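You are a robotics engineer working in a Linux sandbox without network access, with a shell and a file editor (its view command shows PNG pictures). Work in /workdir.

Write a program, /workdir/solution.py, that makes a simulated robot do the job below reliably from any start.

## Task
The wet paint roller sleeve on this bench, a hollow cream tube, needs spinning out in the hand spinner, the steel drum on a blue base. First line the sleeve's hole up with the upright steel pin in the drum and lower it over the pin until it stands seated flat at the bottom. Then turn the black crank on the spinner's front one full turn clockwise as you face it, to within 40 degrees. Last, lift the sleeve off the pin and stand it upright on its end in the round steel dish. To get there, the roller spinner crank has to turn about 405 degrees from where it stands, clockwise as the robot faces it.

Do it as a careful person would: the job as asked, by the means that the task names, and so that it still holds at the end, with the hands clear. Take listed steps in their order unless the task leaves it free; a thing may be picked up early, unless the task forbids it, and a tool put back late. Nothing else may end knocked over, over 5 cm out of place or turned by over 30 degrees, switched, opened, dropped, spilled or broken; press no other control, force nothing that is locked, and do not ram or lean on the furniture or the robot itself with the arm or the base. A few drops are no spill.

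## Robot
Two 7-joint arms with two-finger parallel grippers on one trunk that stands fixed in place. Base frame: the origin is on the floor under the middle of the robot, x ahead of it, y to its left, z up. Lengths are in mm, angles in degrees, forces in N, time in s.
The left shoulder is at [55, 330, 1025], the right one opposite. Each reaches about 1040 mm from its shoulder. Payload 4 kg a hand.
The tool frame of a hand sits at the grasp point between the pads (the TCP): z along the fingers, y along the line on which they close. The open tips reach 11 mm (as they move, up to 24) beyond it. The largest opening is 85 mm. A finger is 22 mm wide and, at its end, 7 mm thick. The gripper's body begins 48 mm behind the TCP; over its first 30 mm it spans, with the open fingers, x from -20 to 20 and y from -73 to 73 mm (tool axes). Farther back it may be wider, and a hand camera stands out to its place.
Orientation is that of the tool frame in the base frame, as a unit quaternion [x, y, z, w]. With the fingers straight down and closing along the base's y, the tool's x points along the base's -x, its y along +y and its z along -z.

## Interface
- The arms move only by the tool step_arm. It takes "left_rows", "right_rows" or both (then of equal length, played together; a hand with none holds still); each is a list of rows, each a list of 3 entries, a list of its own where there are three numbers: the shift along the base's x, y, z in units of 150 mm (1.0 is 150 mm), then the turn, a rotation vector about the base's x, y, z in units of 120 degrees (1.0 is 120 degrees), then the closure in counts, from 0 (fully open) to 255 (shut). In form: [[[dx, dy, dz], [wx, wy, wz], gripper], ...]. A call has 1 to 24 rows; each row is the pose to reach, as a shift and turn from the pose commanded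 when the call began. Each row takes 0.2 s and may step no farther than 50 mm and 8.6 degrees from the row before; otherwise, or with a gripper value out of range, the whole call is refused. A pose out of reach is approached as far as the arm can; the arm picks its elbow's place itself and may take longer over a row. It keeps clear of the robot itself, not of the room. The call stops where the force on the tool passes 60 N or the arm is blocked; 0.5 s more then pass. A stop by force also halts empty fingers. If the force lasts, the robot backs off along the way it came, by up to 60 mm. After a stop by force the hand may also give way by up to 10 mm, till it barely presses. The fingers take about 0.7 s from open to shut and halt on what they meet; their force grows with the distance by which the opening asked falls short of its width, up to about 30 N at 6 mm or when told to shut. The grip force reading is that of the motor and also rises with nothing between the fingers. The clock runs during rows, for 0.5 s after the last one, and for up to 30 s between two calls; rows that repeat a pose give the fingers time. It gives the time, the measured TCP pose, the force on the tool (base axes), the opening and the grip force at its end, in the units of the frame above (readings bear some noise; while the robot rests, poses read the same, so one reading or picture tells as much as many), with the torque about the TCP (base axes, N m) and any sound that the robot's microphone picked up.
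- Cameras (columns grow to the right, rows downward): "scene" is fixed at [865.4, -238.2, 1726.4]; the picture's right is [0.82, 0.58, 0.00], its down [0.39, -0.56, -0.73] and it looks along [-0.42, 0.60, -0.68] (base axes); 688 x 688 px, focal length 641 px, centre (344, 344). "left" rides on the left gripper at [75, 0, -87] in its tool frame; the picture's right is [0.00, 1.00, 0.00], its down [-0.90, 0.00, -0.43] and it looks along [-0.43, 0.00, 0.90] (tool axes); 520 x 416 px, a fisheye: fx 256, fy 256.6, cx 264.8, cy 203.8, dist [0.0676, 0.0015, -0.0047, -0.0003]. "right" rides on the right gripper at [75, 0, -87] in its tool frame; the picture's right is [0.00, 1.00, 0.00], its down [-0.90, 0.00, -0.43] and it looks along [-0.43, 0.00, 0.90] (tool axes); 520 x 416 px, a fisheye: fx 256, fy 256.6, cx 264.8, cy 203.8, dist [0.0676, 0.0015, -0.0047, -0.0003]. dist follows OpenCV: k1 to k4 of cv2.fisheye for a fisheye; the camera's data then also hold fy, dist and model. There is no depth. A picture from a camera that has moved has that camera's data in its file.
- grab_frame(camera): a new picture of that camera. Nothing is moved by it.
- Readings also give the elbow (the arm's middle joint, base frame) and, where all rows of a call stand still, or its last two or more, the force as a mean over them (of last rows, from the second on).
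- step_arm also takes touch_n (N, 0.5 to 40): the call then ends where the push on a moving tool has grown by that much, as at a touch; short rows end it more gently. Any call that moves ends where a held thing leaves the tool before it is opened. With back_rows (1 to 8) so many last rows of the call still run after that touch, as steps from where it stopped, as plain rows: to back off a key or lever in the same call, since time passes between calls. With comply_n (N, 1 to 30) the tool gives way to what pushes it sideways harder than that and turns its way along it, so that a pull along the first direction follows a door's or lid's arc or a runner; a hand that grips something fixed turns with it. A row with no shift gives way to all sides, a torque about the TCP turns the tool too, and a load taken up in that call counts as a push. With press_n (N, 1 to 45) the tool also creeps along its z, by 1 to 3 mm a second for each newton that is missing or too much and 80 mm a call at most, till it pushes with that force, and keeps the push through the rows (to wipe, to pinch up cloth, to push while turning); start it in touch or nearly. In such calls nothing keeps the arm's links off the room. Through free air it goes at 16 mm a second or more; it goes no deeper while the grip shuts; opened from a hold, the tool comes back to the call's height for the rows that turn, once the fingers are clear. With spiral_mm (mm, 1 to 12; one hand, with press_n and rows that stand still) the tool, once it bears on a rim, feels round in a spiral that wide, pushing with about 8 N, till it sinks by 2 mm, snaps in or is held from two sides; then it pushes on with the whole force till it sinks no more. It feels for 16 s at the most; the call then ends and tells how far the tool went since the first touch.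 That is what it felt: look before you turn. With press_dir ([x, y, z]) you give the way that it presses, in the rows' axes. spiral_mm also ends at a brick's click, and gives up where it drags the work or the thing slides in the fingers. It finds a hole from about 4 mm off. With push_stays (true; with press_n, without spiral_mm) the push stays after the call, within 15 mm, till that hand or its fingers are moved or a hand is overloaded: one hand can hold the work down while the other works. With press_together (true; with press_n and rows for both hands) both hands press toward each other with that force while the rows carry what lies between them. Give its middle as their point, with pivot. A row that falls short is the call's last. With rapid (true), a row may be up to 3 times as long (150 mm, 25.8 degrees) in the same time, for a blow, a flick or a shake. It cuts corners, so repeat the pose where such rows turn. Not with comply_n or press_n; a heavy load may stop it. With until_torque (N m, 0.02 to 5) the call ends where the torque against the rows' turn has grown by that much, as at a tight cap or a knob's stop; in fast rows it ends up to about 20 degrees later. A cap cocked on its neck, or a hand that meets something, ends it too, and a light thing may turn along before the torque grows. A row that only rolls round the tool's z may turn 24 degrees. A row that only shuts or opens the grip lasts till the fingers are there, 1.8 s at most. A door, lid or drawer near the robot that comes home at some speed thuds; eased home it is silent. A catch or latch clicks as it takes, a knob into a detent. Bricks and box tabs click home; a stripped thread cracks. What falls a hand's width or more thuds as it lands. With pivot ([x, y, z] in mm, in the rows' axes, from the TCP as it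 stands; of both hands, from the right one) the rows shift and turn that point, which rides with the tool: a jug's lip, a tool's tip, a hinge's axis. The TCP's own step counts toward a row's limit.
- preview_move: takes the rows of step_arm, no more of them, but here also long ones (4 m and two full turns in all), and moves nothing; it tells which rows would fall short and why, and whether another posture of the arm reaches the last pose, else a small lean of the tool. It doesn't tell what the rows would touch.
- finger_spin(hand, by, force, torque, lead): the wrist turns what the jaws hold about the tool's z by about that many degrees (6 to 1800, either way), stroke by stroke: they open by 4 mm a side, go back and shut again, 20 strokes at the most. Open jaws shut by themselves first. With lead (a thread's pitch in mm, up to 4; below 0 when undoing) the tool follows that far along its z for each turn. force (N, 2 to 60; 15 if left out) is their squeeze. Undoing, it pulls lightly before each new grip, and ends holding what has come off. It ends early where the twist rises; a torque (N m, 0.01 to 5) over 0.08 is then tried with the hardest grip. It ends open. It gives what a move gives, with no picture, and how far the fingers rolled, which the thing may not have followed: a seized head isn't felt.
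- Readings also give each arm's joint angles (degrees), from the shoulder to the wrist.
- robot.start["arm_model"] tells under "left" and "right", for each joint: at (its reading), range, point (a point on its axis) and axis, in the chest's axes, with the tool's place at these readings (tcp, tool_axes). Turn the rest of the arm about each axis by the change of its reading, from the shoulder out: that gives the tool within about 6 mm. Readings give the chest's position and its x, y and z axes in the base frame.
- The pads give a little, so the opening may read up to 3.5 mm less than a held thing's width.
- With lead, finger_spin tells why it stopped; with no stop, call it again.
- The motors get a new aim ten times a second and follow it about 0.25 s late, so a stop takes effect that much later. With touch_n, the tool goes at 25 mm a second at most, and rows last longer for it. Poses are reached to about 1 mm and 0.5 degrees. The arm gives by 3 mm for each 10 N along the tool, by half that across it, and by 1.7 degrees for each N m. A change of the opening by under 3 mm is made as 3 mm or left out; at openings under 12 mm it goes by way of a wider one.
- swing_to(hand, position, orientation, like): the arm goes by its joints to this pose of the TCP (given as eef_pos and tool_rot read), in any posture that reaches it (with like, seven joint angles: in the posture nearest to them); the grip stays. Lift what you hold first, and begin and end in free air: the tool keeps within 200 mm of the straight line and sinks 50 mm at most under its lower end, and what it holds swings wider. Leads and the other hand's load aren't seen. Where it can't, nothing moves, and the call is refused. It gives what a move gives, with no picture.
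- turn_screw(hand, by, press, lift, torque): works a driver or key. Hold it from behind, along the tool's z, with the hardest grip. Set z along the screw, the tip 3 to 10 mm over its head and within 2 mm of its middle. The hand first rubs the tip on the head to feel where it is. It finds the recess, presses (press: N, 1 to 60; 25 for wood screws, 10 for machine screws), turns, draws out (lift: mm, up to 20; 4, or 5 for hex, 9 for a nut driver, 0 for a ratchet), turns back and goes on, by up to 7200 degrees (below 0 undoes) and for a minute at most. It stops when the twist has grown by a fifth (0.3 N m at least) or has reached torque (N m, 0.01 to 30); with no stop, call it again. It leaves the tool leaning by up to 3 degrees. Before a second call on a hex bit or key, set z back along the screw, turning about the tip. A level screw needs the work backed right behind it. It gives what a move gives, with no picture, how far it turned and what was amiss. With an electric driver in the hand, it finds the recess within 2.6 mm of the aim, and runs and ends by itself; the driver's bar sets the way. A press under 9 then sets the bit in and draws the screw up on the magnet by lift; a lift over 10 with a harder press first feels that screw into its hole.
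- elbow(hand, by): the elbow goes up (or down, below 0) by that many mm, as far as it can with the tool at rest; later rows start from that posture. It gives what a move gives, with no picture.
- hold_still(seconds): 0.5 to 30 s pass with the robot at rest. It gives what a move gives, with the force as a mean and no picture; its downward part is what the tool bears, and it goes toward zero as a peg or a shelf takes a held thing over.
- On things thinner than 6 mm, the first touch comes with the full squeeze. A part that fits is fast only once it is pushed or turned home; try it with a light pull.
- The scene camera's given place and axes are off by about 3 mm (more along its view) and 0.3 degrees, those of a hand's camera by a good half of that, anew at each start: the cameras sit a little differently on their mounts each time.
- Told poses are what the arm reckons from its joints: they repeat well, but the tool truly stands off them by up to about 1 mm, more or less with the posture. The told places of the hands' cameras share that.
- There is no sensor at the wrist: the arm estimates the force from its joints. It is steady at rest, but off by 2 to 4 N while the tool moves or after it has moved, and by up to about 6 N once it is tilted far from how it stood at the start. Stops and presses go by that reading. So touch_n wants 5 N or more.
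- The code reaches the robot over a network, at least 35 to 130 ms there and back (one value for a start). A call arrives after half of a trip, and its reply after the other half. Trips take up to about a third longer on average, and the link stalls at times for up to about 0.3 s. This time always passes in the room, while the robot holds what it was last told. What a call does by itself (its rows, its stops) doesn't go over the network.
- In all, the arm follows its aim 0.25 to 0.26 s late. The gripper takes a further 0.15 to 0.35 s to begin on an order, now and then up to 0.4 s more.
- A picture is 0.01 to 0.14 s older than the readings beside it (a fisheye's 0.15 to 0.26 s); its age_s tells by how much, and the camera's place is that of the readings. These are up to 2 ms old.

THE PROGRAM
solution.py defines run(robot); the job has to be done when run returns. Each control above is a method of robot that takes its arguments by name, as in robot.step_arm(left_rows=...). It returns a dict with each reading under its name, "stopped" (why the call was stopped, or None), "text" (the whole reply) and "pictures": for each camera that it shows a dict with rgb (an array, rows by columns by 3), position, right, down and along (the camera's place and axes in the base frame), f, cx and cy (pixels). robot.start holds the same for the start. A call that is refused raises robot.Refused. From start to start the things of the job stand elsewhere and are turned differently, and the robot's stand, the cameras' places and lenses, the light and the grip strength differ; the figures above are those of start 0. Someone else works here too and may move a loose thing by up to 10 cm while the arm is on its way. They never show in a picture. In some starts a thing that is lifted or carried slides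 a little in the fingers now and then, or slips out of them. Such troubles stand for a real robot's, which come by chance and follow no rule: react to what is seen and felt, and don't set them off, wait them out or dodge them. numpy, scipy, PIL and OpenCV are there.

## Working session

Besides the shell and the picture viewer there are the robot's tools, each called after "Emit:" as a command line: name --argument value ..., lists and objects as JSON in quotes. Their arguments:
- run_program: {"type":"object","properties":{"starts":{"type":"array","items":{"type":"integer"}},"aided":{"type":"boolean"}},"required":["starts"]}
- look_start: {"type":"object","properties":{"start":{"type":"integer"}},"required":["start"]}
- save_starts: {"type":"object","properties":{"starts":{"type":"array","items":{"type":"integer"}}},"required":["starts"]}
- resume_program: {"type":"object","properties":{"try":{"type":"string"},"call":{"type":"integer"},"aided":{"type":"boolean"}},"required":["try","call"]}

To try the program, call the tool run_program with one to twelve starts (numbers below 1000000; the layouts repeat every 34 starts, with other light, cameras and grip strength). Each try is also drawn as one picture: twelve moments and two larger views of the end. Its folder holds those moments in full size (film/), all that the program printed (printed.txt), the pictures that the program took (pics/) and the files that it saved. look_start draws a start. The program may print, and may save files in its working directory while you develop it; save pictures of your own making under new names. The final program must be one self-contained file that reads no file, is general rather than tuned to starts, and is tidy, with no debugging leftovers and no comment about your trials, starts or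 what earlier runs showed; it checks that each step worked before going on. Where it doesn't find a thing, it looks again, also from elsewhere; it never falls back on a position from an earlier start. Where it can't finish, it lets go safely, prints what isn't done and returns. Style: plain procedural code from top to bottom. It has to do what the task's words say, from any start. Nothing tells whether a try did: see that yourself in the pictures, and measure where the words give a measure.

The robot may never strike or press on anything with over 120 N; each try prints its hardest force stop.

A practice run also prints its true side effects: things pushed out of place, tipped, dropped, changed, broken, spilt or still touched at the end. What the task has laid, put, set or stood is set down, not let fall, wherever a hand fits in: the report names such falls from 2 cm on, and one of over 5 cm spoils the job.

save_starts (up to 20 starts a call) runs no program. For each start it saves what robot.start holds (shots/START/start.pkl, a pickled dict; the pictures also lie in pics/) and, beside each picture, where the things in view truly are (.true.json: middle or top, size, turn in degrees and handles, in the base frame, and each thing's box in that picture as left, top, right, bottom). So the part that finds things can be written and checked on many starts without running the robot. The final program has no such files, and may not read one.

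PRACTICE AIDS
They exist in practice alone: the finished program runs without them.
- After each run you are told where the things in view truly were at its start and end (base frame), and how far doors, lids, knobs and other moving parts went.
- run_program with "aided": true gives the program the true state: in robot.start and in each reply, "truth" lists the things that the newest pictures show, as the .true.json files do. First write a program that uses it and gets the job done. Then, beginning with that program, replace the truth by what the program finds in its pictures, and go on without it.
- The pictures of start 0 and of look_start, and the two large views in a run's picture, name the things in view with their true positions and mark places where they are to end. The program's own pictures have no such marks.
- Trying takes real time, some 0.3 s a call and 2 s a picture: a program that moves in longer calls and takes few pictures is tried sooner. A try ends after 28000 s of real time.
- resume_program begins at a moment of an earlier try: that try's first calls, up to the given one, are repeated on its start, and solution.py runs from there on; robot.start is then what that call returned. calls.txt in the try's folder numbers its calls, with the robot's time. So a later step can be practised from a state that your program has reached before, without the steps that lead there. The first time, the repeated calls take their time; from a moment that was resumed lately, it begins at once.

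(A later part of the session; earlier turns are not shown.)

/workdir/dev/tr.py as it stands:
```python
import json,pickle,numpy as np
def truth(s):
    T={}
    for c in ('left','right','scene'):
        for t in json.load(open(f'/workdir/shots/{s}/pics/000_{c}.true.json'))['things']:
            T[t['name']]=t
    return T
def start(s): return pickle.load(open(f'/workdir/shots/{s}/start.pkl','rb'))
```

```bash
cd /workdir/dev && cat >> tr.py <<'E'
def frame(s):
    T=truth(s)
    p=np.array(T['roller spinner spindle']['pivot']);p[2]=0
    u=np.array(T['roller spinner crank']['axis']);u/=np.linalg.norm(u)
    v=np.cross([0,0,1],u)
    return p,np.array([u,v,[0,0,1]]).T
E
python3 -c "
from tr import *
np.set_printoptions(precision=0,suppress=True)
for s in range(34):
    T=truth(s);d=start(s);p,R=frame(s)
    f=lambda x:R.T@(np.array(x)-p)
    print(s,'yaw',round(np.degrees(np.arctan2(R[1,0],R[0,0]))),'slv',f(T['wet roller sleeve']['centre'])[:2],'dish',f(T['steel parts dish']['centre'])[:2],'base',f([0,0,0])[:2],'Lsh',f([60,330,0])[:2],'Rsh',f([60,-330,0])[:2],'L',f(d['left_eef_pos']),'R',f(d['right_eef_pos']),'cam',f(d['pictures']['scene']['position']))
T=truth(18);p,R=frame(18)
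for n,t in T.items(): print(n,{k:(R.T@(np.array(v)-p) if k in('centre','pivot','top') else v) for k,v in t.items() if k not in ('name','box')})
for s in range(34):
    d=start(s);print(s,d['left_joint angles'],d['right_joint angles'],d['left_tool_rot'],d['right_tool_rot'],[ (d['pictures'][h]['f'],d['pictures'][h].get('model'),d['pictures'][h]['rgb'].shape) for h in ('left',)],d['pictures']['scene']['rgb'].shape,d['pictures']['scene'].get('model'))
"
```

```text
0 yaw 45 slv [274. 165.] dish [-101.  243.] base [-678.  260.] Lsh [-402.  450.] Rsh [-869.  -16.] L [-225.  337. 1260.] R [-385.   23. 1213.] cam [-235. -521. 1726.]
1 yaw -45 slv [ 45. 261.] dish [-187.  331.] base [-678.   60.] Lsh [-869.  336.] Rsh [-402. -131.] L [-371.  278. 1213.] R [-139.   -8. 1212.] cam [ 282. -356. 1670.]
2 yaw 90 slv [ 74. 253.] dish [-133.  194.] base [-678.  260.] Lsh [-348.  200.] Rsh [-1008.   200.] L [-335.  -46. 1212.] R [-648. -115. 1212.] cam [-118.  324. 2341.]
3 yaw -45 slv [ 86. 252.] dish [-190.  242.] base [-678.   60.] Lsh [-869.  336.] Rsh [-402. -131.] L [-365.  268. 1212.] R [-140.  -19. 1213.] cam [  56. -458. 1730.]
4 yaw 0 slv [157. 189.] dish [-175.  200.] base [-678.  310.] Lsh [-618.  640.] Rsh [-618.  -20.] L [-288.  754. 1212.] R [-358.  -20. 1212.] cam [ 185. -386. 1701.]
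5 yaw -45 slv [-45. 221.] dish [-212.  184.] base [-728.  260.] Lsh [-919.  535.] Rsh [-452.   69.] L [-439.  500. 1213.] R [-196.  149. 1212.] cam [-325. -360. 1766.]
6 yaw -45 slv [189. 131.] dish [-189.  250.] base [-728.  260.] Lsh [-919.  535.] Rsh [-452.   69.] L [-425.  484. 1213.] R [-142.  -91. 1212.] cam [ 194. -473. 1682.]
7 yaw -45 slv [271.  91.] dish [-177.  274.] base [-678.  260.] Lsh [-869.  535.] Rsh [-402.   69.] L [-376.  482. 1212.] R [ -90.  -83. 1212.] cam [ -46.  408. 2009.]
8 yaw 45 slv [-21. 262.] dish [-180.  280.] base [-728.  210.] Lsh [-452.  401.] Rsh [-919.  -66.] L [-186.  246. 1212.] R [-446.  -38. 1212.] cam [ 250. -373. 1553.]
9 yaw 0 slv [-92. 258.] dish [-219.  184.] base [-678.  260.] Lsh [-618.  590.] Rsh [-618.  -70.] L [-302.  261. 1213.] R [-330.  -41. 1212.] cam [ 201. -328. 1622.]
10 yaw -45 slv [139. 223.] dish [-148.  220.] base [-678.  260.] Lsh [-869.  535.] Rsh [-402.   69.] L [-397.  510. 1212.] R [ -90.  -83. 1212.] cam [ 132. -392. 1737.]
11 yaw 0 slv [117. 261.] dish [-191.  239.] base [-678.  260.] Lsh [-618.  590.] Rsh [-618.  -70.] L [-300.  736. 1212.] R [-325.  -35. 1212.] cam [ 218. -365. 1680.]
12 yaw 45 slv [115. 159.] dish [-167.  229.] base [-677.  260.] Lsh [-402.  451.] Rsh [-868.  -16.] L [-218.  270. 1258.] R [-395.   12. 1212.] cam [  88. -313. 1790.]
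13 yaw -45 slv [ 46. 289.] dish [-182.  264.] base [-779.   60.] Lsh [-969.  336.] Rsh [-503. -131.] L [-482.  293. 1213.] R [-242.  -31. 1212.] cam [ 130. -385. 1709.]
14 yaw -45 slv [109. 272.] dish [-94. 218.] base [-678.  310.] Lsh [-869.  586.] Rsh [-402.  120.] L [-379.  540. 1213.] R [-138.  246. 1212.] cam [-489. -290. 1749.]
15 yaw 90 slv [ 94. 160.] dish [-140.  203.] base [-728.  210.] Lsh [-398.  150.] Rsh [-1058.   150.] L [ -53.  148. 1245.] R [-678. -163. 1212.] cam [-403. -140. 2012.]
16 yaw 90 slv [145. 287.] dish [-176.  214.] base [-728.  410.] Lsh [-398.  350.] Rsh [-1058.   350.] L [-276.  108. 1212.] R [-663.   40. 1212.] cam [  29. -356. 1844.]
17 yaw 45 slv [156. 269.] dish [-148.  240.] base [-678.  260.] Lsh [-402.  450.] Rsh [-869.  -16.] L [-219.  286. 1212.] R [-400.    7. 1213.] cam [  91.   56. 1939.]
18 yaw 0 slv [ 59. 291.] dish [-151.  255.] base [-678.  260.] Lsh [-618.  590.] Rsh [-618.  -70.] L [-219.  269. 1212.] R [-343.  -55. 1213.] cam [ -52. -648. 1992.]
19 yaw -45 slv [ 48. 252.] dish [-164.  246.] base [-678.  260.] Lsh [-869.  535.] Rsh [-402.   69.] L [-401.  513. 1237.] R [-137.  209. 1212.] cam [ -40. -405. 1737.]
20 yaw 0 slv [215. 181.] dish [-177.  203.] base [-678.  260.] Lsh [-618.  590.] Rsh [-618.  -70.] L [-305.  309. 1212.] R [-366.  -78. 1212.] cam [ -39. -650. 2072.]
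21 yaw 45 slv [194.  13.] dish [-11. 236.] base [-678.  161.] Lsh [-402.  351.] Rsh [-869. -115.] L [-218.  169. 1212.] R [-403.  -96. 1212.] cam [  84. -393. 1807.]
22 yaw -45 slv [185. 113.] dish [-111.  220.] base [-678.  210.] Lsh [-869.  486.] Rsh [-402.   19.] L [-385.  446. 1213.] R [-137.  156. 1212.] cam [ -61. -368. 1830.]
23 yaw -45 slv [116. 246.] dish [-195.  276.] base [-678.  310.] Lsh [-869.  586.] Rsh [-402.  120.] L [-388.  550. 1213.] R [-219.  280. 1254.] cam [ -71.  330. 1993.]
24 yaw 0 slv [-74. 276.] dish [-209.  278.] base [-678.  260.] Lsh [-618.  590.] Rsh [-618.  -70.] L [-219.  270. 1211.] R [-349.  -60. 1212.] cam [  37. -303. 1756.]
25 yaw 0 slv [ 78. 216.] dish [-163.  225.] base [-678.  260.] Lsh [-618.  590.] Rsh [-618.  -70.] L [-219.  292. 1212.] R [-394.   13. 1266.] cam [  98. -433. 1674.]
26 yaw 45 slv [109. 264.] dish [-151.  215.] base [-728.  110.] Lsh [-453.  301.] Rsh [-919. -165.] L [-269.  118. 1212.] R [-456. -149. 1213.] cam [   9. -386. 1804.]
27 yaw 90 slv [100. 235.] dish [-158.  234.] base [-728.  260.] Lsh [-398.  200.] Rsh [-1058.   200.] L [ -53.  188. 1212.] R [-724. -116. 1213.] cam [ 130. -386. 1811.]
28 yaw 0 slv [-24. 253.] dish [-176.  241.] base [-678.  260.] Lsh [-618.  590.] Rsh [-618.  -70.] L [-298.  731. 1212.] R [-366.  -78. 1213.] cam [ 156. -268. 1783.]
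29 yaw -45 slv [131. 166.] dish [-28. 202.] base [-678.  310.] Lsh [-869.  586.] Rsh [-402.  120.] L [-387.  549. 1212.] R [-137.  253. 1212.] cam [-551. -247. 1756.]
30 yaw -45 slv [216. 127.] dish [-132.  207.] base [-678.  260.] Lsh [-869.  535.] Rsh [-402.   69.] L [-367.  472. 1212.] R [-139.  193. 1212.] cam [ 299. -369. 1718.]
31 yaw 45 slv [195.  62.] dish [-224.  235.] base [-778.  160.] Lsh [-502.  351.] Rsh [-969. -116.] L [-319.  187. 1212.] R [-492.  -85. 1212.] cam [ 182. -390. 1767.]
32 yaw -45 slv [235. 147.] dish [-140.  221.] base [-678.  260.] Lsh [-869.  535.] Rsh [-402.   69.] L [-380.  489. 1213.] R [-145.  154. 1212.] cam [ 211. -347. 1798.]
33 yaw 0 slv [ -4. 162.] dish [-162.  253.] base [-678.  260.] Lsh [-618.  590.] Rsh [-618.  -70.] L [-218.  276. 1212.] R [-348.  -61. 1212.] cam [-112.  329. 1870.]
wet roller sleeve {'centre': array([ 59., 291., 970.]), 'size': [58.0, 58.0, 180.0], 'yaw': 55.0, 'tilt': 0, 'foot_top_z': [880.0, 1060.0]}
roller spinner spindle floor {'top': array([   0.,    0., 1002.]), 'size': [70.0, 70.0], 'yaw': -90.0}
roller spinner crank {'centre': array([-152.,  -24.,  999.]), 'handles': [[502.0, -302.0, 1017.0]], 'moves': 'turns', 'axis': [1.0, 0.0, 0.0], 'pivot': array([-121.,    0.,  975.]), 'now': -45.0, 'shut_open': [0.0, 360.0]}
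steel parts dish {'centre': array([-151.,  255.,  901.]), 'size': [150.0, 146.0, 42.0], 'yaw': 143.0, 'tilt': 0, 'foot_top_z': [880.0, 922.0]}
paint shaker timer dial {'centre': array([-125.,  385., 1160.]), 'handles': [[550.0, 125.0, 1160.0]], 'moves': 'turns', 'axis': [1.0, 0.0, 0.0], 'pivot': array([-110.,  385., 1160.]), 'now': 0.0, 'shut_open': [0.0, 240.0]}
paint shaker stop button {'centre': array([-115.,  360., 1070.]), 'moves': 'slides', 'axis': [1.0, 0.0, 0.0], 'now': -0.0, 'shut_open': [0.0, 4.0]}
paint shaker start button {'centre': array([-115.,  410., 1070.]), 'moves': 'slides', 'axis': [1.0, 0.0, 0.0], 'now': -0.0, 'shut_open': [0.0, 4.0]}
barn red paint can {'centre': array([-210.,  480.,  941.]), 'size': [106.0, 106.0, 123.0], 'yaw': -90.0, 'tilt': 0, 'foot_top_z': [880.0, 1003.0]}
paint shaker door {'centre': array([-117.,  592., 1131.]), 'handles': [[521.0, 220.0, 1130.0]], 'moves': 'turns', 'axis': [0.0, 0.0, -1.0], 'pivot': array([-120.,  743.,  880.]), 'now': 0.0, 'shut_open': [0.0, 110.0]}
roller spinner spindle {'centre': array([   0.,    0., 1039.]), 'moves': 'turns', 'axis': [0.0, 0.0, 1.0], 'pivot': array([   0.,    0., 1030.]), 'now': -180.0, 'shut_open': [0.0, 360.0]}
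paint shaker handle {'centre': array([  60.,  557., 1341.]), 'handles': [[738.0, 265.0, 1365.0]], 'moves': 'turns', 'axis': [0.0, 0.0, -1.0], 'pivot': array([  60.,  595., 1310.]), 'now': 0.0, 'shut_open': [0.0, 1440.0]}
paint shaker clamp plate {'centre': array([  60.,  595., 1177.]), 'moves': 'slides', 'axis': [0.0, 0.0, -1.0], 'now': 0.0, 'shut_open': [0.0, 50.0]}
sky blue paint can {'centre': array([-210.,  610.,  941.]), 'size': [106.0, 106.0, 123.0], 'yaw': -90.0, 'tilt': 0, 'foot_top_z': [880.0, 1003.0]}
paint shaker cradle {'centre': array([  60.,  595., 1084.]), 'moves': 'slides', 'axis': [1.0, 0.0, 0.0], 'now': -0.0, 'shut_open': [-12.0, 12.0]}
0 [-87.0, -17.2, -42.6, 74.8, -13.1, 117.5, -140.4] [51.6, 27.7, 5.3, 38.8, -2.7, 113.4, 131.9] [0.0, 1.0, -0.001, 0.0] [0.001, 1.0, 0.001, 0.001] [(256.0, 'fisheye', (416, 520, 3))] (688, 688, 3) None
1 [47.1, 32.0, -13.2, 32.3, 7.7, 116.1, 125.0] [-19.7, -1.9, 0.5, 77.9, 0.0, 104.0, -159.8] [-0.001, 1.0, -0.001, 0.0] [0.001, 1.0, 0.0, 0.0] [(256.0, 'fisheye', (416, 520, 3))] (688, 688, 3) None
2 [95.2, -29.0, 50.3, 84.3, 24.0, 113.2, 141.2] [50.1, 26.5, 3.3, 40.9, -1.6, 112.6, 132.2] [0.0, 1.0, 0.0, 0.0] [0.0, 1.0, 0.0, 0.0] [(256.0, 'fisheye', (416, 520, 3))] (688, 688, 3) None
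3 [54.5, 32.9, 6.7, 29.8, -4.2, 117.4, 129.2] [-22.1, -2.8, 0.0, 78.6, 0.0, 104.1, -157.8] [0.001, 1.0, 0.0, -0.001] [-0.001, 1.0, 0.0, 0.0] [(256.0, 'fisheye', (416, 520, 3))] (688, 688, 3) None
4 [29.5, 8.0, 59.8, 70.8, -7.1, 105.1, -151.8] [71.4, -14.6, 51.2, 82.9, 11.8, 106.1, 162.2] [0.0, 1.0, 0.0, 0.0] [0.0, 1.0, -0.001, -0.001] [(256.0, 'fisheye', (416, 520, 3))] (688, 688, 3) None
5 [50.9, 26.9, 4.6, 40.2, -2.3, 112.9, 132.3] [-39.4, -4.7, -10.0, 80.3, -0.8, 104.3, -150.8] [0.0, 1.0, -0.001, 0.0] [0.0, 1.0, 0.0, 0.0] [(256.0, 'fisheye', (416, 520, 3))] (688, 688, 3) None
6 [51.1, 29.8, 0.8, 35.1, -0.4, 114.7, 129.1] [-54.2, 5.6, 21.6, 70.2, -2.1, 104.4, -104.8] [-0.003, 1.0, -0.002, 0.003] [-0.001, 1.0, -0.001, 0.0] [(256.0, 'fisheye', (416, 520, 3))] (688, 688, 3) None
7 [56.9, 30.2, 16.0, 35.1, -8.8, 115.5, 133.4] [-48.6, 5.7, 26.4, 70.4, -2.6, 104.5, -105.8] [0.001, 1.0, 0.0, 0.0] [0.0, 1.0, 0.0, 0.0] [(256.0, 'fisheye', (416, 520, 3))] (688, 688, 3) None
8 [-13.8, 0.4, 1.3, 75.6, 0.0, 104.0, -164.9] [49.1, 25.7, 2.0, 42.4, -1.0, 112.0, 132.4] [0.001, 1.0, 0.0, -0.001] [0.001, 1.0, 0.0, -0.001] [(256.0, 'fisheye', (416, 520, 3))] (688, 688, 3) None
9 [49.5, 22.4, 6.9, 47.5, -2.8, 110.2, 135.9] [94.1, -14.9, 66.3, 79.5, 14.2, 106.2, 155.5] [0.0, 1.0, 0.0, 0.0] [-0.001, 1.0, 0.0, 0.0] [(256.0, 'fisheye', (416, 520, 3))] (688, 688, 3) None
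10 [49.4, 25.3, 3.4, 42.9, -1.6, 111.8, 133.0] [-22.1, 7.4, 59.2, 71.2, -6.5, 104.9, -100.6] [-0.001, 1.0, 0.0, 0.0] [0.001, 1.0, 0.0, -0.001] [(256.0, 'fisheye', (416, 520, 3))] (688, 688, 3) None
11 [14.1, 6.7, 46.7, 70.5, -5.1, 104.8, -148.8] [110.8, -24.7, 65.0, 78.9, 23.8, 110.4, 140.7] [0.0, 1.0, 0.0, 0.0] [0.0, 1.0, 0.0, 0.0] [(256.0, 'fisheye', (416, 520, 3))] (688, 688, 3) None
12 [86.9, -17.4, 57.4, 72.7, 16.1, 115.8, 156.5] [48.6, 25.8, 0.8, 42.1, -0.4, 112.1, 132.0] [0.0, 1.0, -0.001, 0.001] [0.0, 1.0, 0.0, 0.0] [(256.0, 'fisheye', (416, 520, 3))] (688, 688, 3) None
13 [47.1, 29.0, -7.3, 37.0, 3.9, 114.1, 128.0] [-24.0, -3.6, 0.4, 79.5, 0.0, 104.1, -155.6] [-0.001, 1.0, 0.0, 0.001] [0.0, 1.0, 0.0, 0.0] [(256.0, 'fisheye', (416, 520, 3))] (688, 688, 3) None
14 [52.5, 29.1, 5.8, 36.5, -3.1, 114.4, 131.2] [-15.0, -1.8, 4.4, 77.7, 0.2, 104.0, -160.6] [-0.001, 1.0, -0.001, 0.0] [0.0, 1.0, 0.0, 0.0] [(256.0, 'fisheye', (416, 520, 3))] (688, 688, 3) None
15 [-76.1, 6.8, 17.1, 62.6, -2.1, 111.0, -87.7] [52.0, 29.3, 4.1, 36.3, -2.2, 114.5, 130.7] [0.0, 1.0, 0.0, 0.0] [0.0, 1.0, 0.0, 0.0] [(256.0, 'fisheye', (416, 520, 3))] (688, 688, 3) None
16 [-34.8, -4.4, -6.9, 80.1, -0.6, 104.3, -152.2] [52.2, 31.5, 1.5, 32.3, -0.9, 116.1, 128.7] [0.0, 1.0, 0.0, 0.0] [0.0, 1.0, 0.0, 0.0] [(256.0, 'fisheye', (416, 520, 3))] (688, 688, 3) None
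17 [-83.4, -16.3, -52.4, 81.9, -13.5, 107.8, -152.0] [50.9, 24.7, 7.0, 43.8, -3.2, 111.5, 134.3] [0.001, 1.0, 0.0, 0.0] [0.001, 1.0, 0.001, 0.001] [(256.0, 'fisheye', (416, 520, 3))] (688, 688, 3) None
18 [38.5, 33.6, -0.3, 28.8, 0.2, 117.5, 141.3] [91.8, -18.5, 60.6, 81.0, 16.8, 107.6, 152.8] [0.0, 1.0, -0.001, 0.001] [-0.001, 1.0, 0.0, 0.0] [(256.0, 'fisheye', (416, 520, 3))] (688, 688, 3) None
19 [48.3, 26.7, 1.9, 35.5, -1.0, 117.5, 132.8] [-2.4, -1.1, 14.7, 77.0, 0.2, 104.0, -162.9] [-0.001, 1.0, -0.002, 0.002] [0.0, 1.0, 0.0, 0.0] [(256.0, 'fisheye', (416, 520, 3))] (688, 688, 3) None
20 [39.8, 16.7, -3.1, 55.9, 0.9, 107.3, 137.6] [-83.1, -15.5, -54.7, 81.2, -13.2, 107.4, -154.6] [0.001, 1.0, -0.001, 0.0] [0.0, 1.0, -0.001, 0.0] [(256.0, 'fisheye', (416, 520, 3))] (688, 688, 3) None
21 [93.8, -24.8, 54.5, 83.0, 21.4, 110.7, 146.0] [47.5, 24.4, 0.6, 44.4, -0.3, 111.2, 132.9] [0.001, 1.0, 0.0, 0.0] [0.001, 1.0, 0.0, 0.0] [(256.0, 'fisheye', (416, 520, 3))] (688, 688, 3) None
22 [52.1, 27.8, 6.3, 38.7, -3.3, 113.5, 132.2] [-3.0, -1.5, 14.5, 77.4, 0.3, 103.9, -162.4] [0.001, 1.0, -0.001, 0.0] [0.0, 1.0, 0.0, 0.001] [(256.0, 'fisheye', (416, 520, 3))] (688, 688, 3) None
23 [49.6, 27.4, 0.9, 39.4, -0.5, 113.2, 130.9] [81.3, -19.4, 51.8, 75.1, 16.9, 116.1, 156.5] [-0.001, 1.0, -0.001, 0.0] [0.0, 1.0, 0.0, 0.0] [(256.0, 'fisheye', (416, 520, 3))] (688, 688, 3) None
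24 [38.5, 33.6, -0.3, 28.8, 0.2, 117.5, 141.3] [-83.0, -12.4, -62.8, 79.1, -11.4, 106.4, -162.4] [0.0, 1.0, 0.0, 0.001] [-0.001, 1.0, 0.0, -0.001] [(256.0, 'fisheye', (416, 520, 3))] (688, 688, 3) None
25 [34.0, 30.9, -7.6, 33.8, 4.3, 115.4, 141.3] [85.7, -12.8, 45.6, 72.5, 10.1, 116.2, 143.8] [0.0, 1.0, 0.0, 0.0] [-0.001, 1.0, 0.0, -0.001] [(256.0, 'fisheye', (416, 520, 3))] (688, 688, 3) None
26 [44.3, -9.1, 35.4, 82.6, 5.4, 104.8, 172.2] [47.0, 23.7, 0.4, 45.3, -0.2, 110.9, 133.2] [0.0, 1.0, 0.0, 0.0] [0.001, 1.0, 0.001, 0.0] [(256.0, 'fisheye', (416, 520, 3))] (688, 688, 3) None
27 [-72.5, 5.4, 18.3, 70.5, -1.8, 104.5, -89.7] [46.4, 23.1, 0.2, 46.3, -0.1, 110.5, 133.6] [0.0, 1.0, 0.0, 0.0] [0.001, 1.0, 0.0, 0.0] [(256.0, 'fisheye', (416, 520, 3))] (688, 688, 3) None
28 [9.7, 6.4, 40.2, 70.4, -4.3, 104.7, -150.8] [-81.7, -15.1, -54.1, 81.1, -12.7, 107.2, -155.4] [0.0, 1.0, 0.0, 0.0] [0.0, 1.0, -0.001, 0.002] [(256.0, 'fisheye', (416, 520, 3))] (688, 688, 3) None
29 [55.9, 27.4, 15.9, 40.0, -7.9, 113.4, 135.2] [-10.1, -1.4, 8.1, 77.3, 0.2, 104.1, -161.8] [0.0, 1.0, 0.0, 0.0] [0.001, 1.0, 0.0, -0.001] [(256.0, 'fisheye', (416, 520, 3))] (688, 688, 3) None
30 [51.6, 32.4, -1.6, 30.8, 1.0, 116.7, 127.6] [-16.8, -1.9, 3.1, 77.9, 0.1, 104.1, -160.1] [0.001, 1.0, 0.0, 0.001] [0.0, 1.0, 0.001, -0.001] [(256.0, 'fisheye', (416, 520, 3))] (688, 688, 3) None
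31 [81.1, -22.0, 50.4, 84.4, 17.7, 109.2, 153.3] [48.4, 26.4, -0.4, 41.1, 0.2, 112.5, 131.3] [0.001, 1.0, 0.0, -0.001] [0.0, 1.0, 0.0, 0.0] [(256.0, 'fisheye', (416, 520, 3))] (688, 688, 3) None
32 [47.1, 29.3, -8.1, 36.4, 4.3, 114.3, 127.5] [-31.1, -4.5, -3.6, 80.2, -0.3, 104.3, -152.5] [-0.001, 1.0, -0.001, 0.001] [0.0, 1.0, 0.0, 0.0] [(256.0, 'fisheye', (416, 520, 3))] (688, 688, 3) None
33 [36.6, 33.1, -4.9, 29.6, 3.0, 117.2, 140.7] [-82.9, -12.5, -62.8, 79.1, -11.2, 106.2, -162.5] [0.0, 1.0, -0.001, 0.001] [0.0, 1.0, -0.004, 0.0] [(256.0, 'fisheye', (416, 520, 3))] (688, 688, 3) None
```

```bash
cd /workdir/dev && python3 -c "
import cv2,numpy as np
a=cv2.imread('../shots/14/pics/000_scene.png')[170:688,200:688]
b=cv2.imread('../shots/3/pics/000_scene.png')[170:688,170:658]
cv2.imwrite('v.jpg',cv2.resize(np.hstack([a,b]),None,fx=1.8,fy=1.8,interpolation=cv2.INTER_CUBIC))
"
```

```text
(no output)
```

View /workdir/dev/v.jpg

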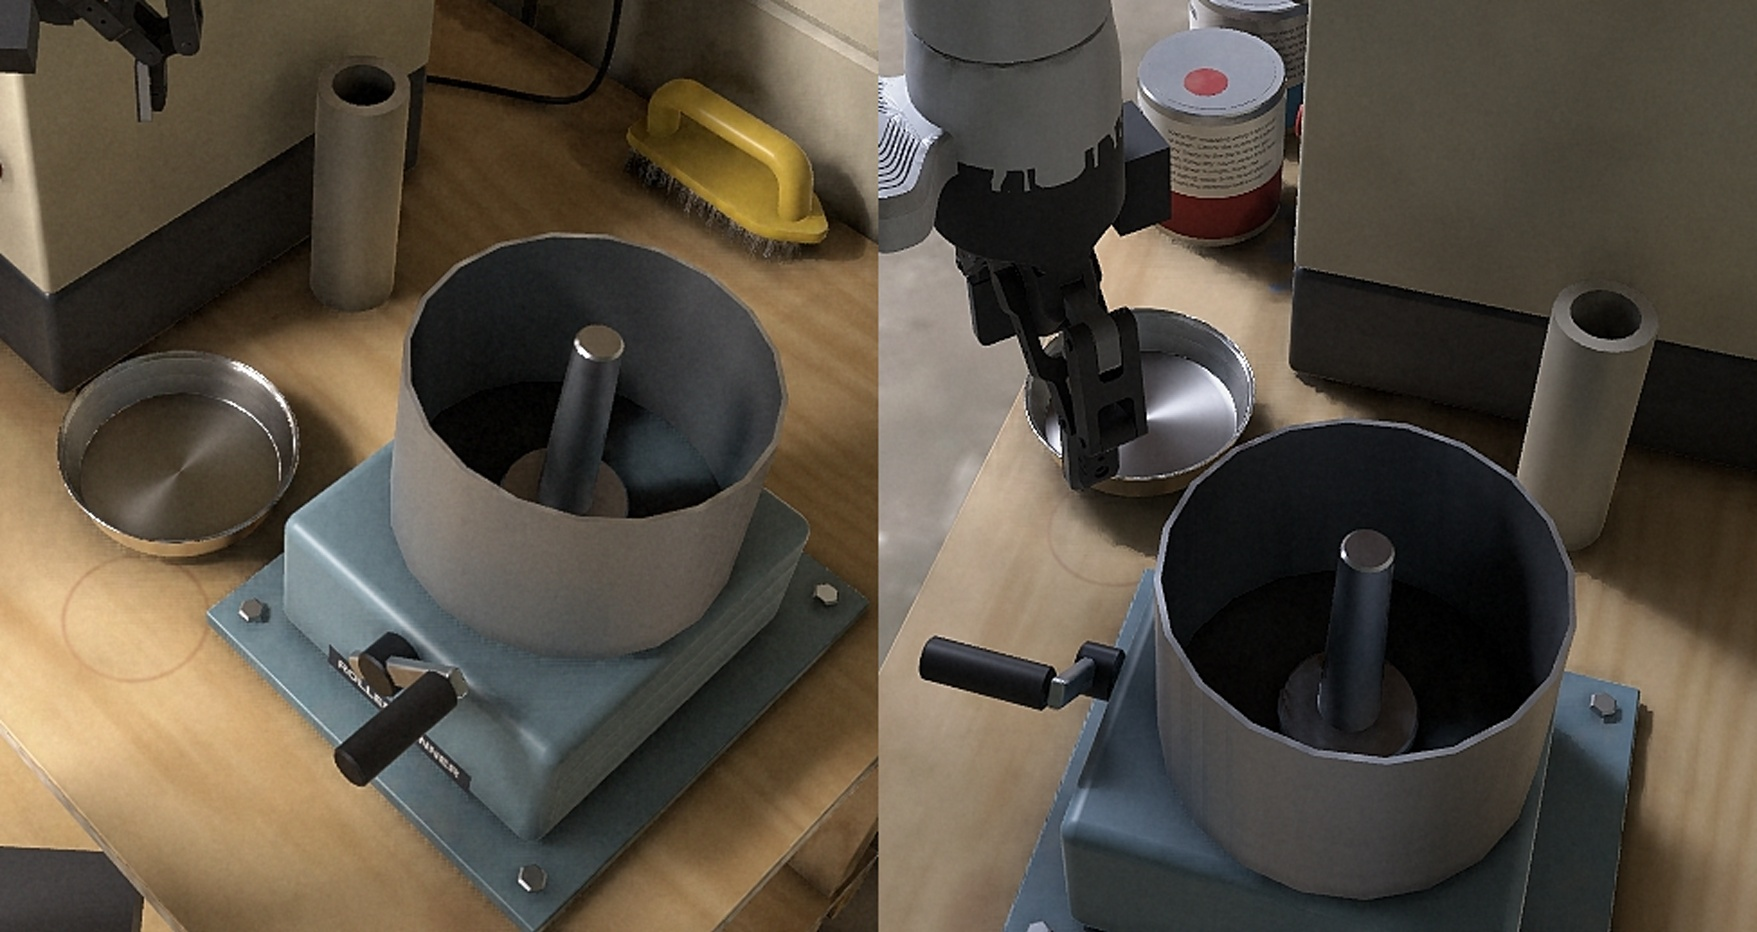

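```bash
cd /workdir/dev && cat > geo.py <<'E'
from tr import *
import cv2
def project(c,P):
    d=np.asarray(P,float)-c['position']
    x,y,z=d@c['right'],d@c['down'],d@c['along']
    if c.get('model')=='fisheye':
        r=np.hypot(x,y)+1e-9;t=np.arctan2(r,z);k=c['dist'];t2=t*t
        td=t*(1+t2*(k[0]+t2*(k[1]+t2*(k[2]+t2*k[3]))))
        return np.stack([c['cx']+c['f']*td*x/r,c['cy']+c['fy']*td*y/r],-1),t<1.4
    return np.stack([c['cx']+c['f']*x/z,c['cy']+c['f']*y/z],-1),z>20
def circ(c,r,n=64): 
    a=np.linspace(0,2*np.pi,n+1);return np.array(c)+np.stack([r*np.cos(a),r*np.sin(a),0*a],-1)
def line(a,b): return np.linspace(a,b,60)
def box(lo,hi):
    L=[]
    for ax in range(3):
        o=[i for i in range(3) if i!=ax]
        for a in (lo,hi):
            for b in (lo,hi):
                p=np.zeros(3);p[o[0]]=a[o[0]];p[o[1]]=b[o[1]];q=p.copy();p[ax]=lo[ax];q[ax]=hi[ax];L.append(line(p,q))
    return L
def draw(im,c,L,p,R,k=1,col=(0,255,0)):
    for l in L:
        uv,ok=project(c,l@R.T+p);uv=(uv*k-0.5)
        for i in range(len(l)-1):
            if ok[i] and ok[i+1] and abs(uv[i:i+2]).max()<1e4: cv2.line(im,tuple((uv[i]*16).astype(int)),tuple((uv[i+1]*16).astype(int)),col,1,cv2.LINE_AA,4)
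def sray(s,px):
    c=start(s)['pictures']['scene'];p,R=frame(s)
    d=c['along']+c['right']*(px[0]-c['cx'])/c['f']+c['down']*(px[1]-c['cy'])/c['f']
    return R.T@(c['position']-p),R.T@d/np.linalg.norm(d)
def tri(obs):
    A=np.zeros((3,3));b=np.zeros(3);rs=[sray(s,px) for s,px in obs]
    for o,d in rs: M=np.eye(3)-np.outer(d,d);A+=M;b+=M@o
    x=np.linalg.solve(A,b);return x,np.array([np.linalg.norm(np.cross(x-o,d)) for o,d in rs])
def onz(s,px,z,ax=2):
    o,d=sray(s,px);return o+d*(z-o[ax])/d[ax]
E
python3 -c "
from geo import *
np.set_printoptions(precision=0,suppress=True)
def m(s,x,y): return s,((x%480)*688/480,(y%480)*688/480)
print('pin top',tri([m(1,741,331),m(3,1748,331),m(2,1079,258),m(14,1331,251),m(33,588,1217),m(8,314,1278)]))
print('shelf corner top',tri([m(1,803,28),m(30,1245,594),m(32,333,1203),m(31,1853,682),m(4,409,644)]))
print('shelf corner bottom',tri([m(1,801,70),m(30,1242,622),m(32,332,1222),m(31,1849,699),m(4,407,663)]))
print('shaker top front corner',tri([m(4,314,627),m(6,1263,601),m(20,243,1051),m(2,1199,398),m(23,1699,1304)]))
print('shaker top back corner',tri([m(0,387,99),m(20,426,1061),m(7,1497,861),m(22,1417,1071)]))
print('shaker foot',onz(*m(20,244,1189),880),onz(*m(14,1123,267),880),onz(*m(21,905,1219),880))
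print('bench corner',onz(*m(20,133,1396),880),onz(*m(12,116,402),880),onz(*m(15,1740,411),880),onz(*m(7,1485,699),880),onz(*m(15,1800,62),880))
print('plate',onz(*m(20,204,1370),888),onz(*m(20,361,1379),888),onz(*m(14,1181,355),888))
print('socket',tri([m(0,455,160),m(14,1362,45),m(29,890,578)]))
print('brush',tri([m(0,443,262),m(14,1385,170),m(20,435,1255)]))
"

```

```text
pin top (array([  -3.,    4., 1125.]), array([3., 3., 4., 5., 4., 1.]))
shelf corner top (array([ 148., -155., 1576.]), array([2., 4., 2., 2., 4.]))
shelf corner bottom (array([ 150., -157., 1561.]), array([0., 1., 3., 2., 1.]))
shaker top front corner (array([-111.,  327., 1283.]), array([4., 5., 4., 5., 4.]))
shaker top back corner (array([ 221.,  319., 1304.]), array([ 9., 12.,  8., 24.]))
shaker foot [-104.  329.  880.] [-104.  341.  880.] [223. 337. 880.]
bench corner [-275. -186.  880.] [-276. -189.  880.] [-280. -182.  880.] [ 414. -193.  880.] [393. 102. 880.]
plate [-147. -129.  888.] [ 150. -124.  888.] [-147.  137.  888.]
socket (array([ 420.,  291., 1125.]), array([13.,  8.,  8.]))
brush (array([ 301.,  101., 1008.]), array([28., 23., 20.]))
```

```bash
cd /workdir/dev && cat > ov.py <<'E'
from geo import *
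import sys
def model(s):
    T=truth(s);p,R=frame(s);f=lambda x:R.T@(np.array(x)-p)
    sl=f(T['wet roller sleeve']['centre']);di=f(T['steel parts dish']['centre'])
    L=[circ([0,0,1125],100),circ([0,0,1002],35),circ([0,0,1125],12),circ([0,0,990],100)]
    L+=[circ(sl+[0,0,90],29),circ(sl+[0,0,90],19),circ(sl-[0,0,90],29),circ(di+[0,0,21],74),circ(di+[0,0,-18],62)]
    L+=box([-150,-130,880],[150,130,888])+box([-110,-110,888],[110,110,990])+box([-110,330,880],[230,860,1290])+box([150,-155,1560],[420,1200,1585])+box([-280,-185,840],[420,1500,880])
    L+=box([-211,-42-11,1017-11],[-141,-42+11,1017+11])
    return L
ims=[]
for s in map(int,sys.argv[1:]):
    c=start(s)['pictures']['scene'];k=1.4
    im=cv2.resize(c['rgb'][:,:,::-1],None,fx=k,fy=k,interpolation=cv2.INTER_CUBIC)
    draw(im,c,model(s),*frame(s),k);ims.append(im)
cv2.imwrite('v.jpg',np.vstack([np.hstack(ims[i:i+2]) for i in range(0,len(ims),2)]))
E
python3 ov.py 14 20 32 7
```

```text
(no output)
```

View /workdir/dev/v.jpg

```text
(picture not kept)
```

```bash
cd /workdir/dev && cat > ov2.py <<'E'
from geo import *
from scipy.spatial.transform import Rotation as Rot
def hand_spheres(w):
    S=[(0,0,z,46) for z in (-150,-190,-230,-270)]+[(0,0,-110,40),(0,0,-80,32),(82,0,-100,23),(58,0,-122,15),(-48,0,-112,28)]
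    for s in (-1,1):
        S+=[(55,s*25,-160,28),(0,s*(w/2+3),8,11),(0,s*(w/2+8),-15,15),(0,s*(w/2+14),-42,20),(0,s*40,-68,22)]
    return np.array(S,float)
ims=[]
for s,h in ((1,'right'),(8,'left'),(32,'right'),(14,'right')):
    d=start(s);c=d['pictures']['scene'];k=2
    im=cv2.resize(c['rgb'][:,:,::-1],None,fx=k,fy=k,interpolation=cv2.INTER_CUBIC)
    R=Rot.from_quat(d[h+'_tool_rot']).as_matrix();S=hand_spheres(85)
    P=S[:,:3]@R.T+d[h+'_eef_pos'];r=list(S[:,3])
    m=d['arm_model'][h];J=np.array(m['point'])+d['chest position'];A=np.array(m['axis'])
    P=np.vstack([P,J[3]+30*A[3],J[3]-30*A[3],J[5]+28*A[5],J[5]-28*A[5],np.linspace(J[1],J[3],6)[1:-1],np.linspace(J[3],J[5],5)[1:-1]]);r+=[52,52,42,42]+[50]*4+[46]*3
    uv,_=project(c,P)
    for q,p,rr in zip(uv,P,r): cv2.circle(im,tuple((q*k).astype(int)),int(k*rr*c['f']/((p-c['position'])@c['along'])),(0,255,0),1,cv2.LINE_AA)
    x=int(np.clip(uv[0,0]*k-(600 if s==32 else 200),0,1376-400));ims.append(im[:800,x:x+(720 if s==32 else 400)])
cv2.imwrite('v.jpg',np.hstack(ims))
E
python3 ov2.py
```

```text
(no output)
```

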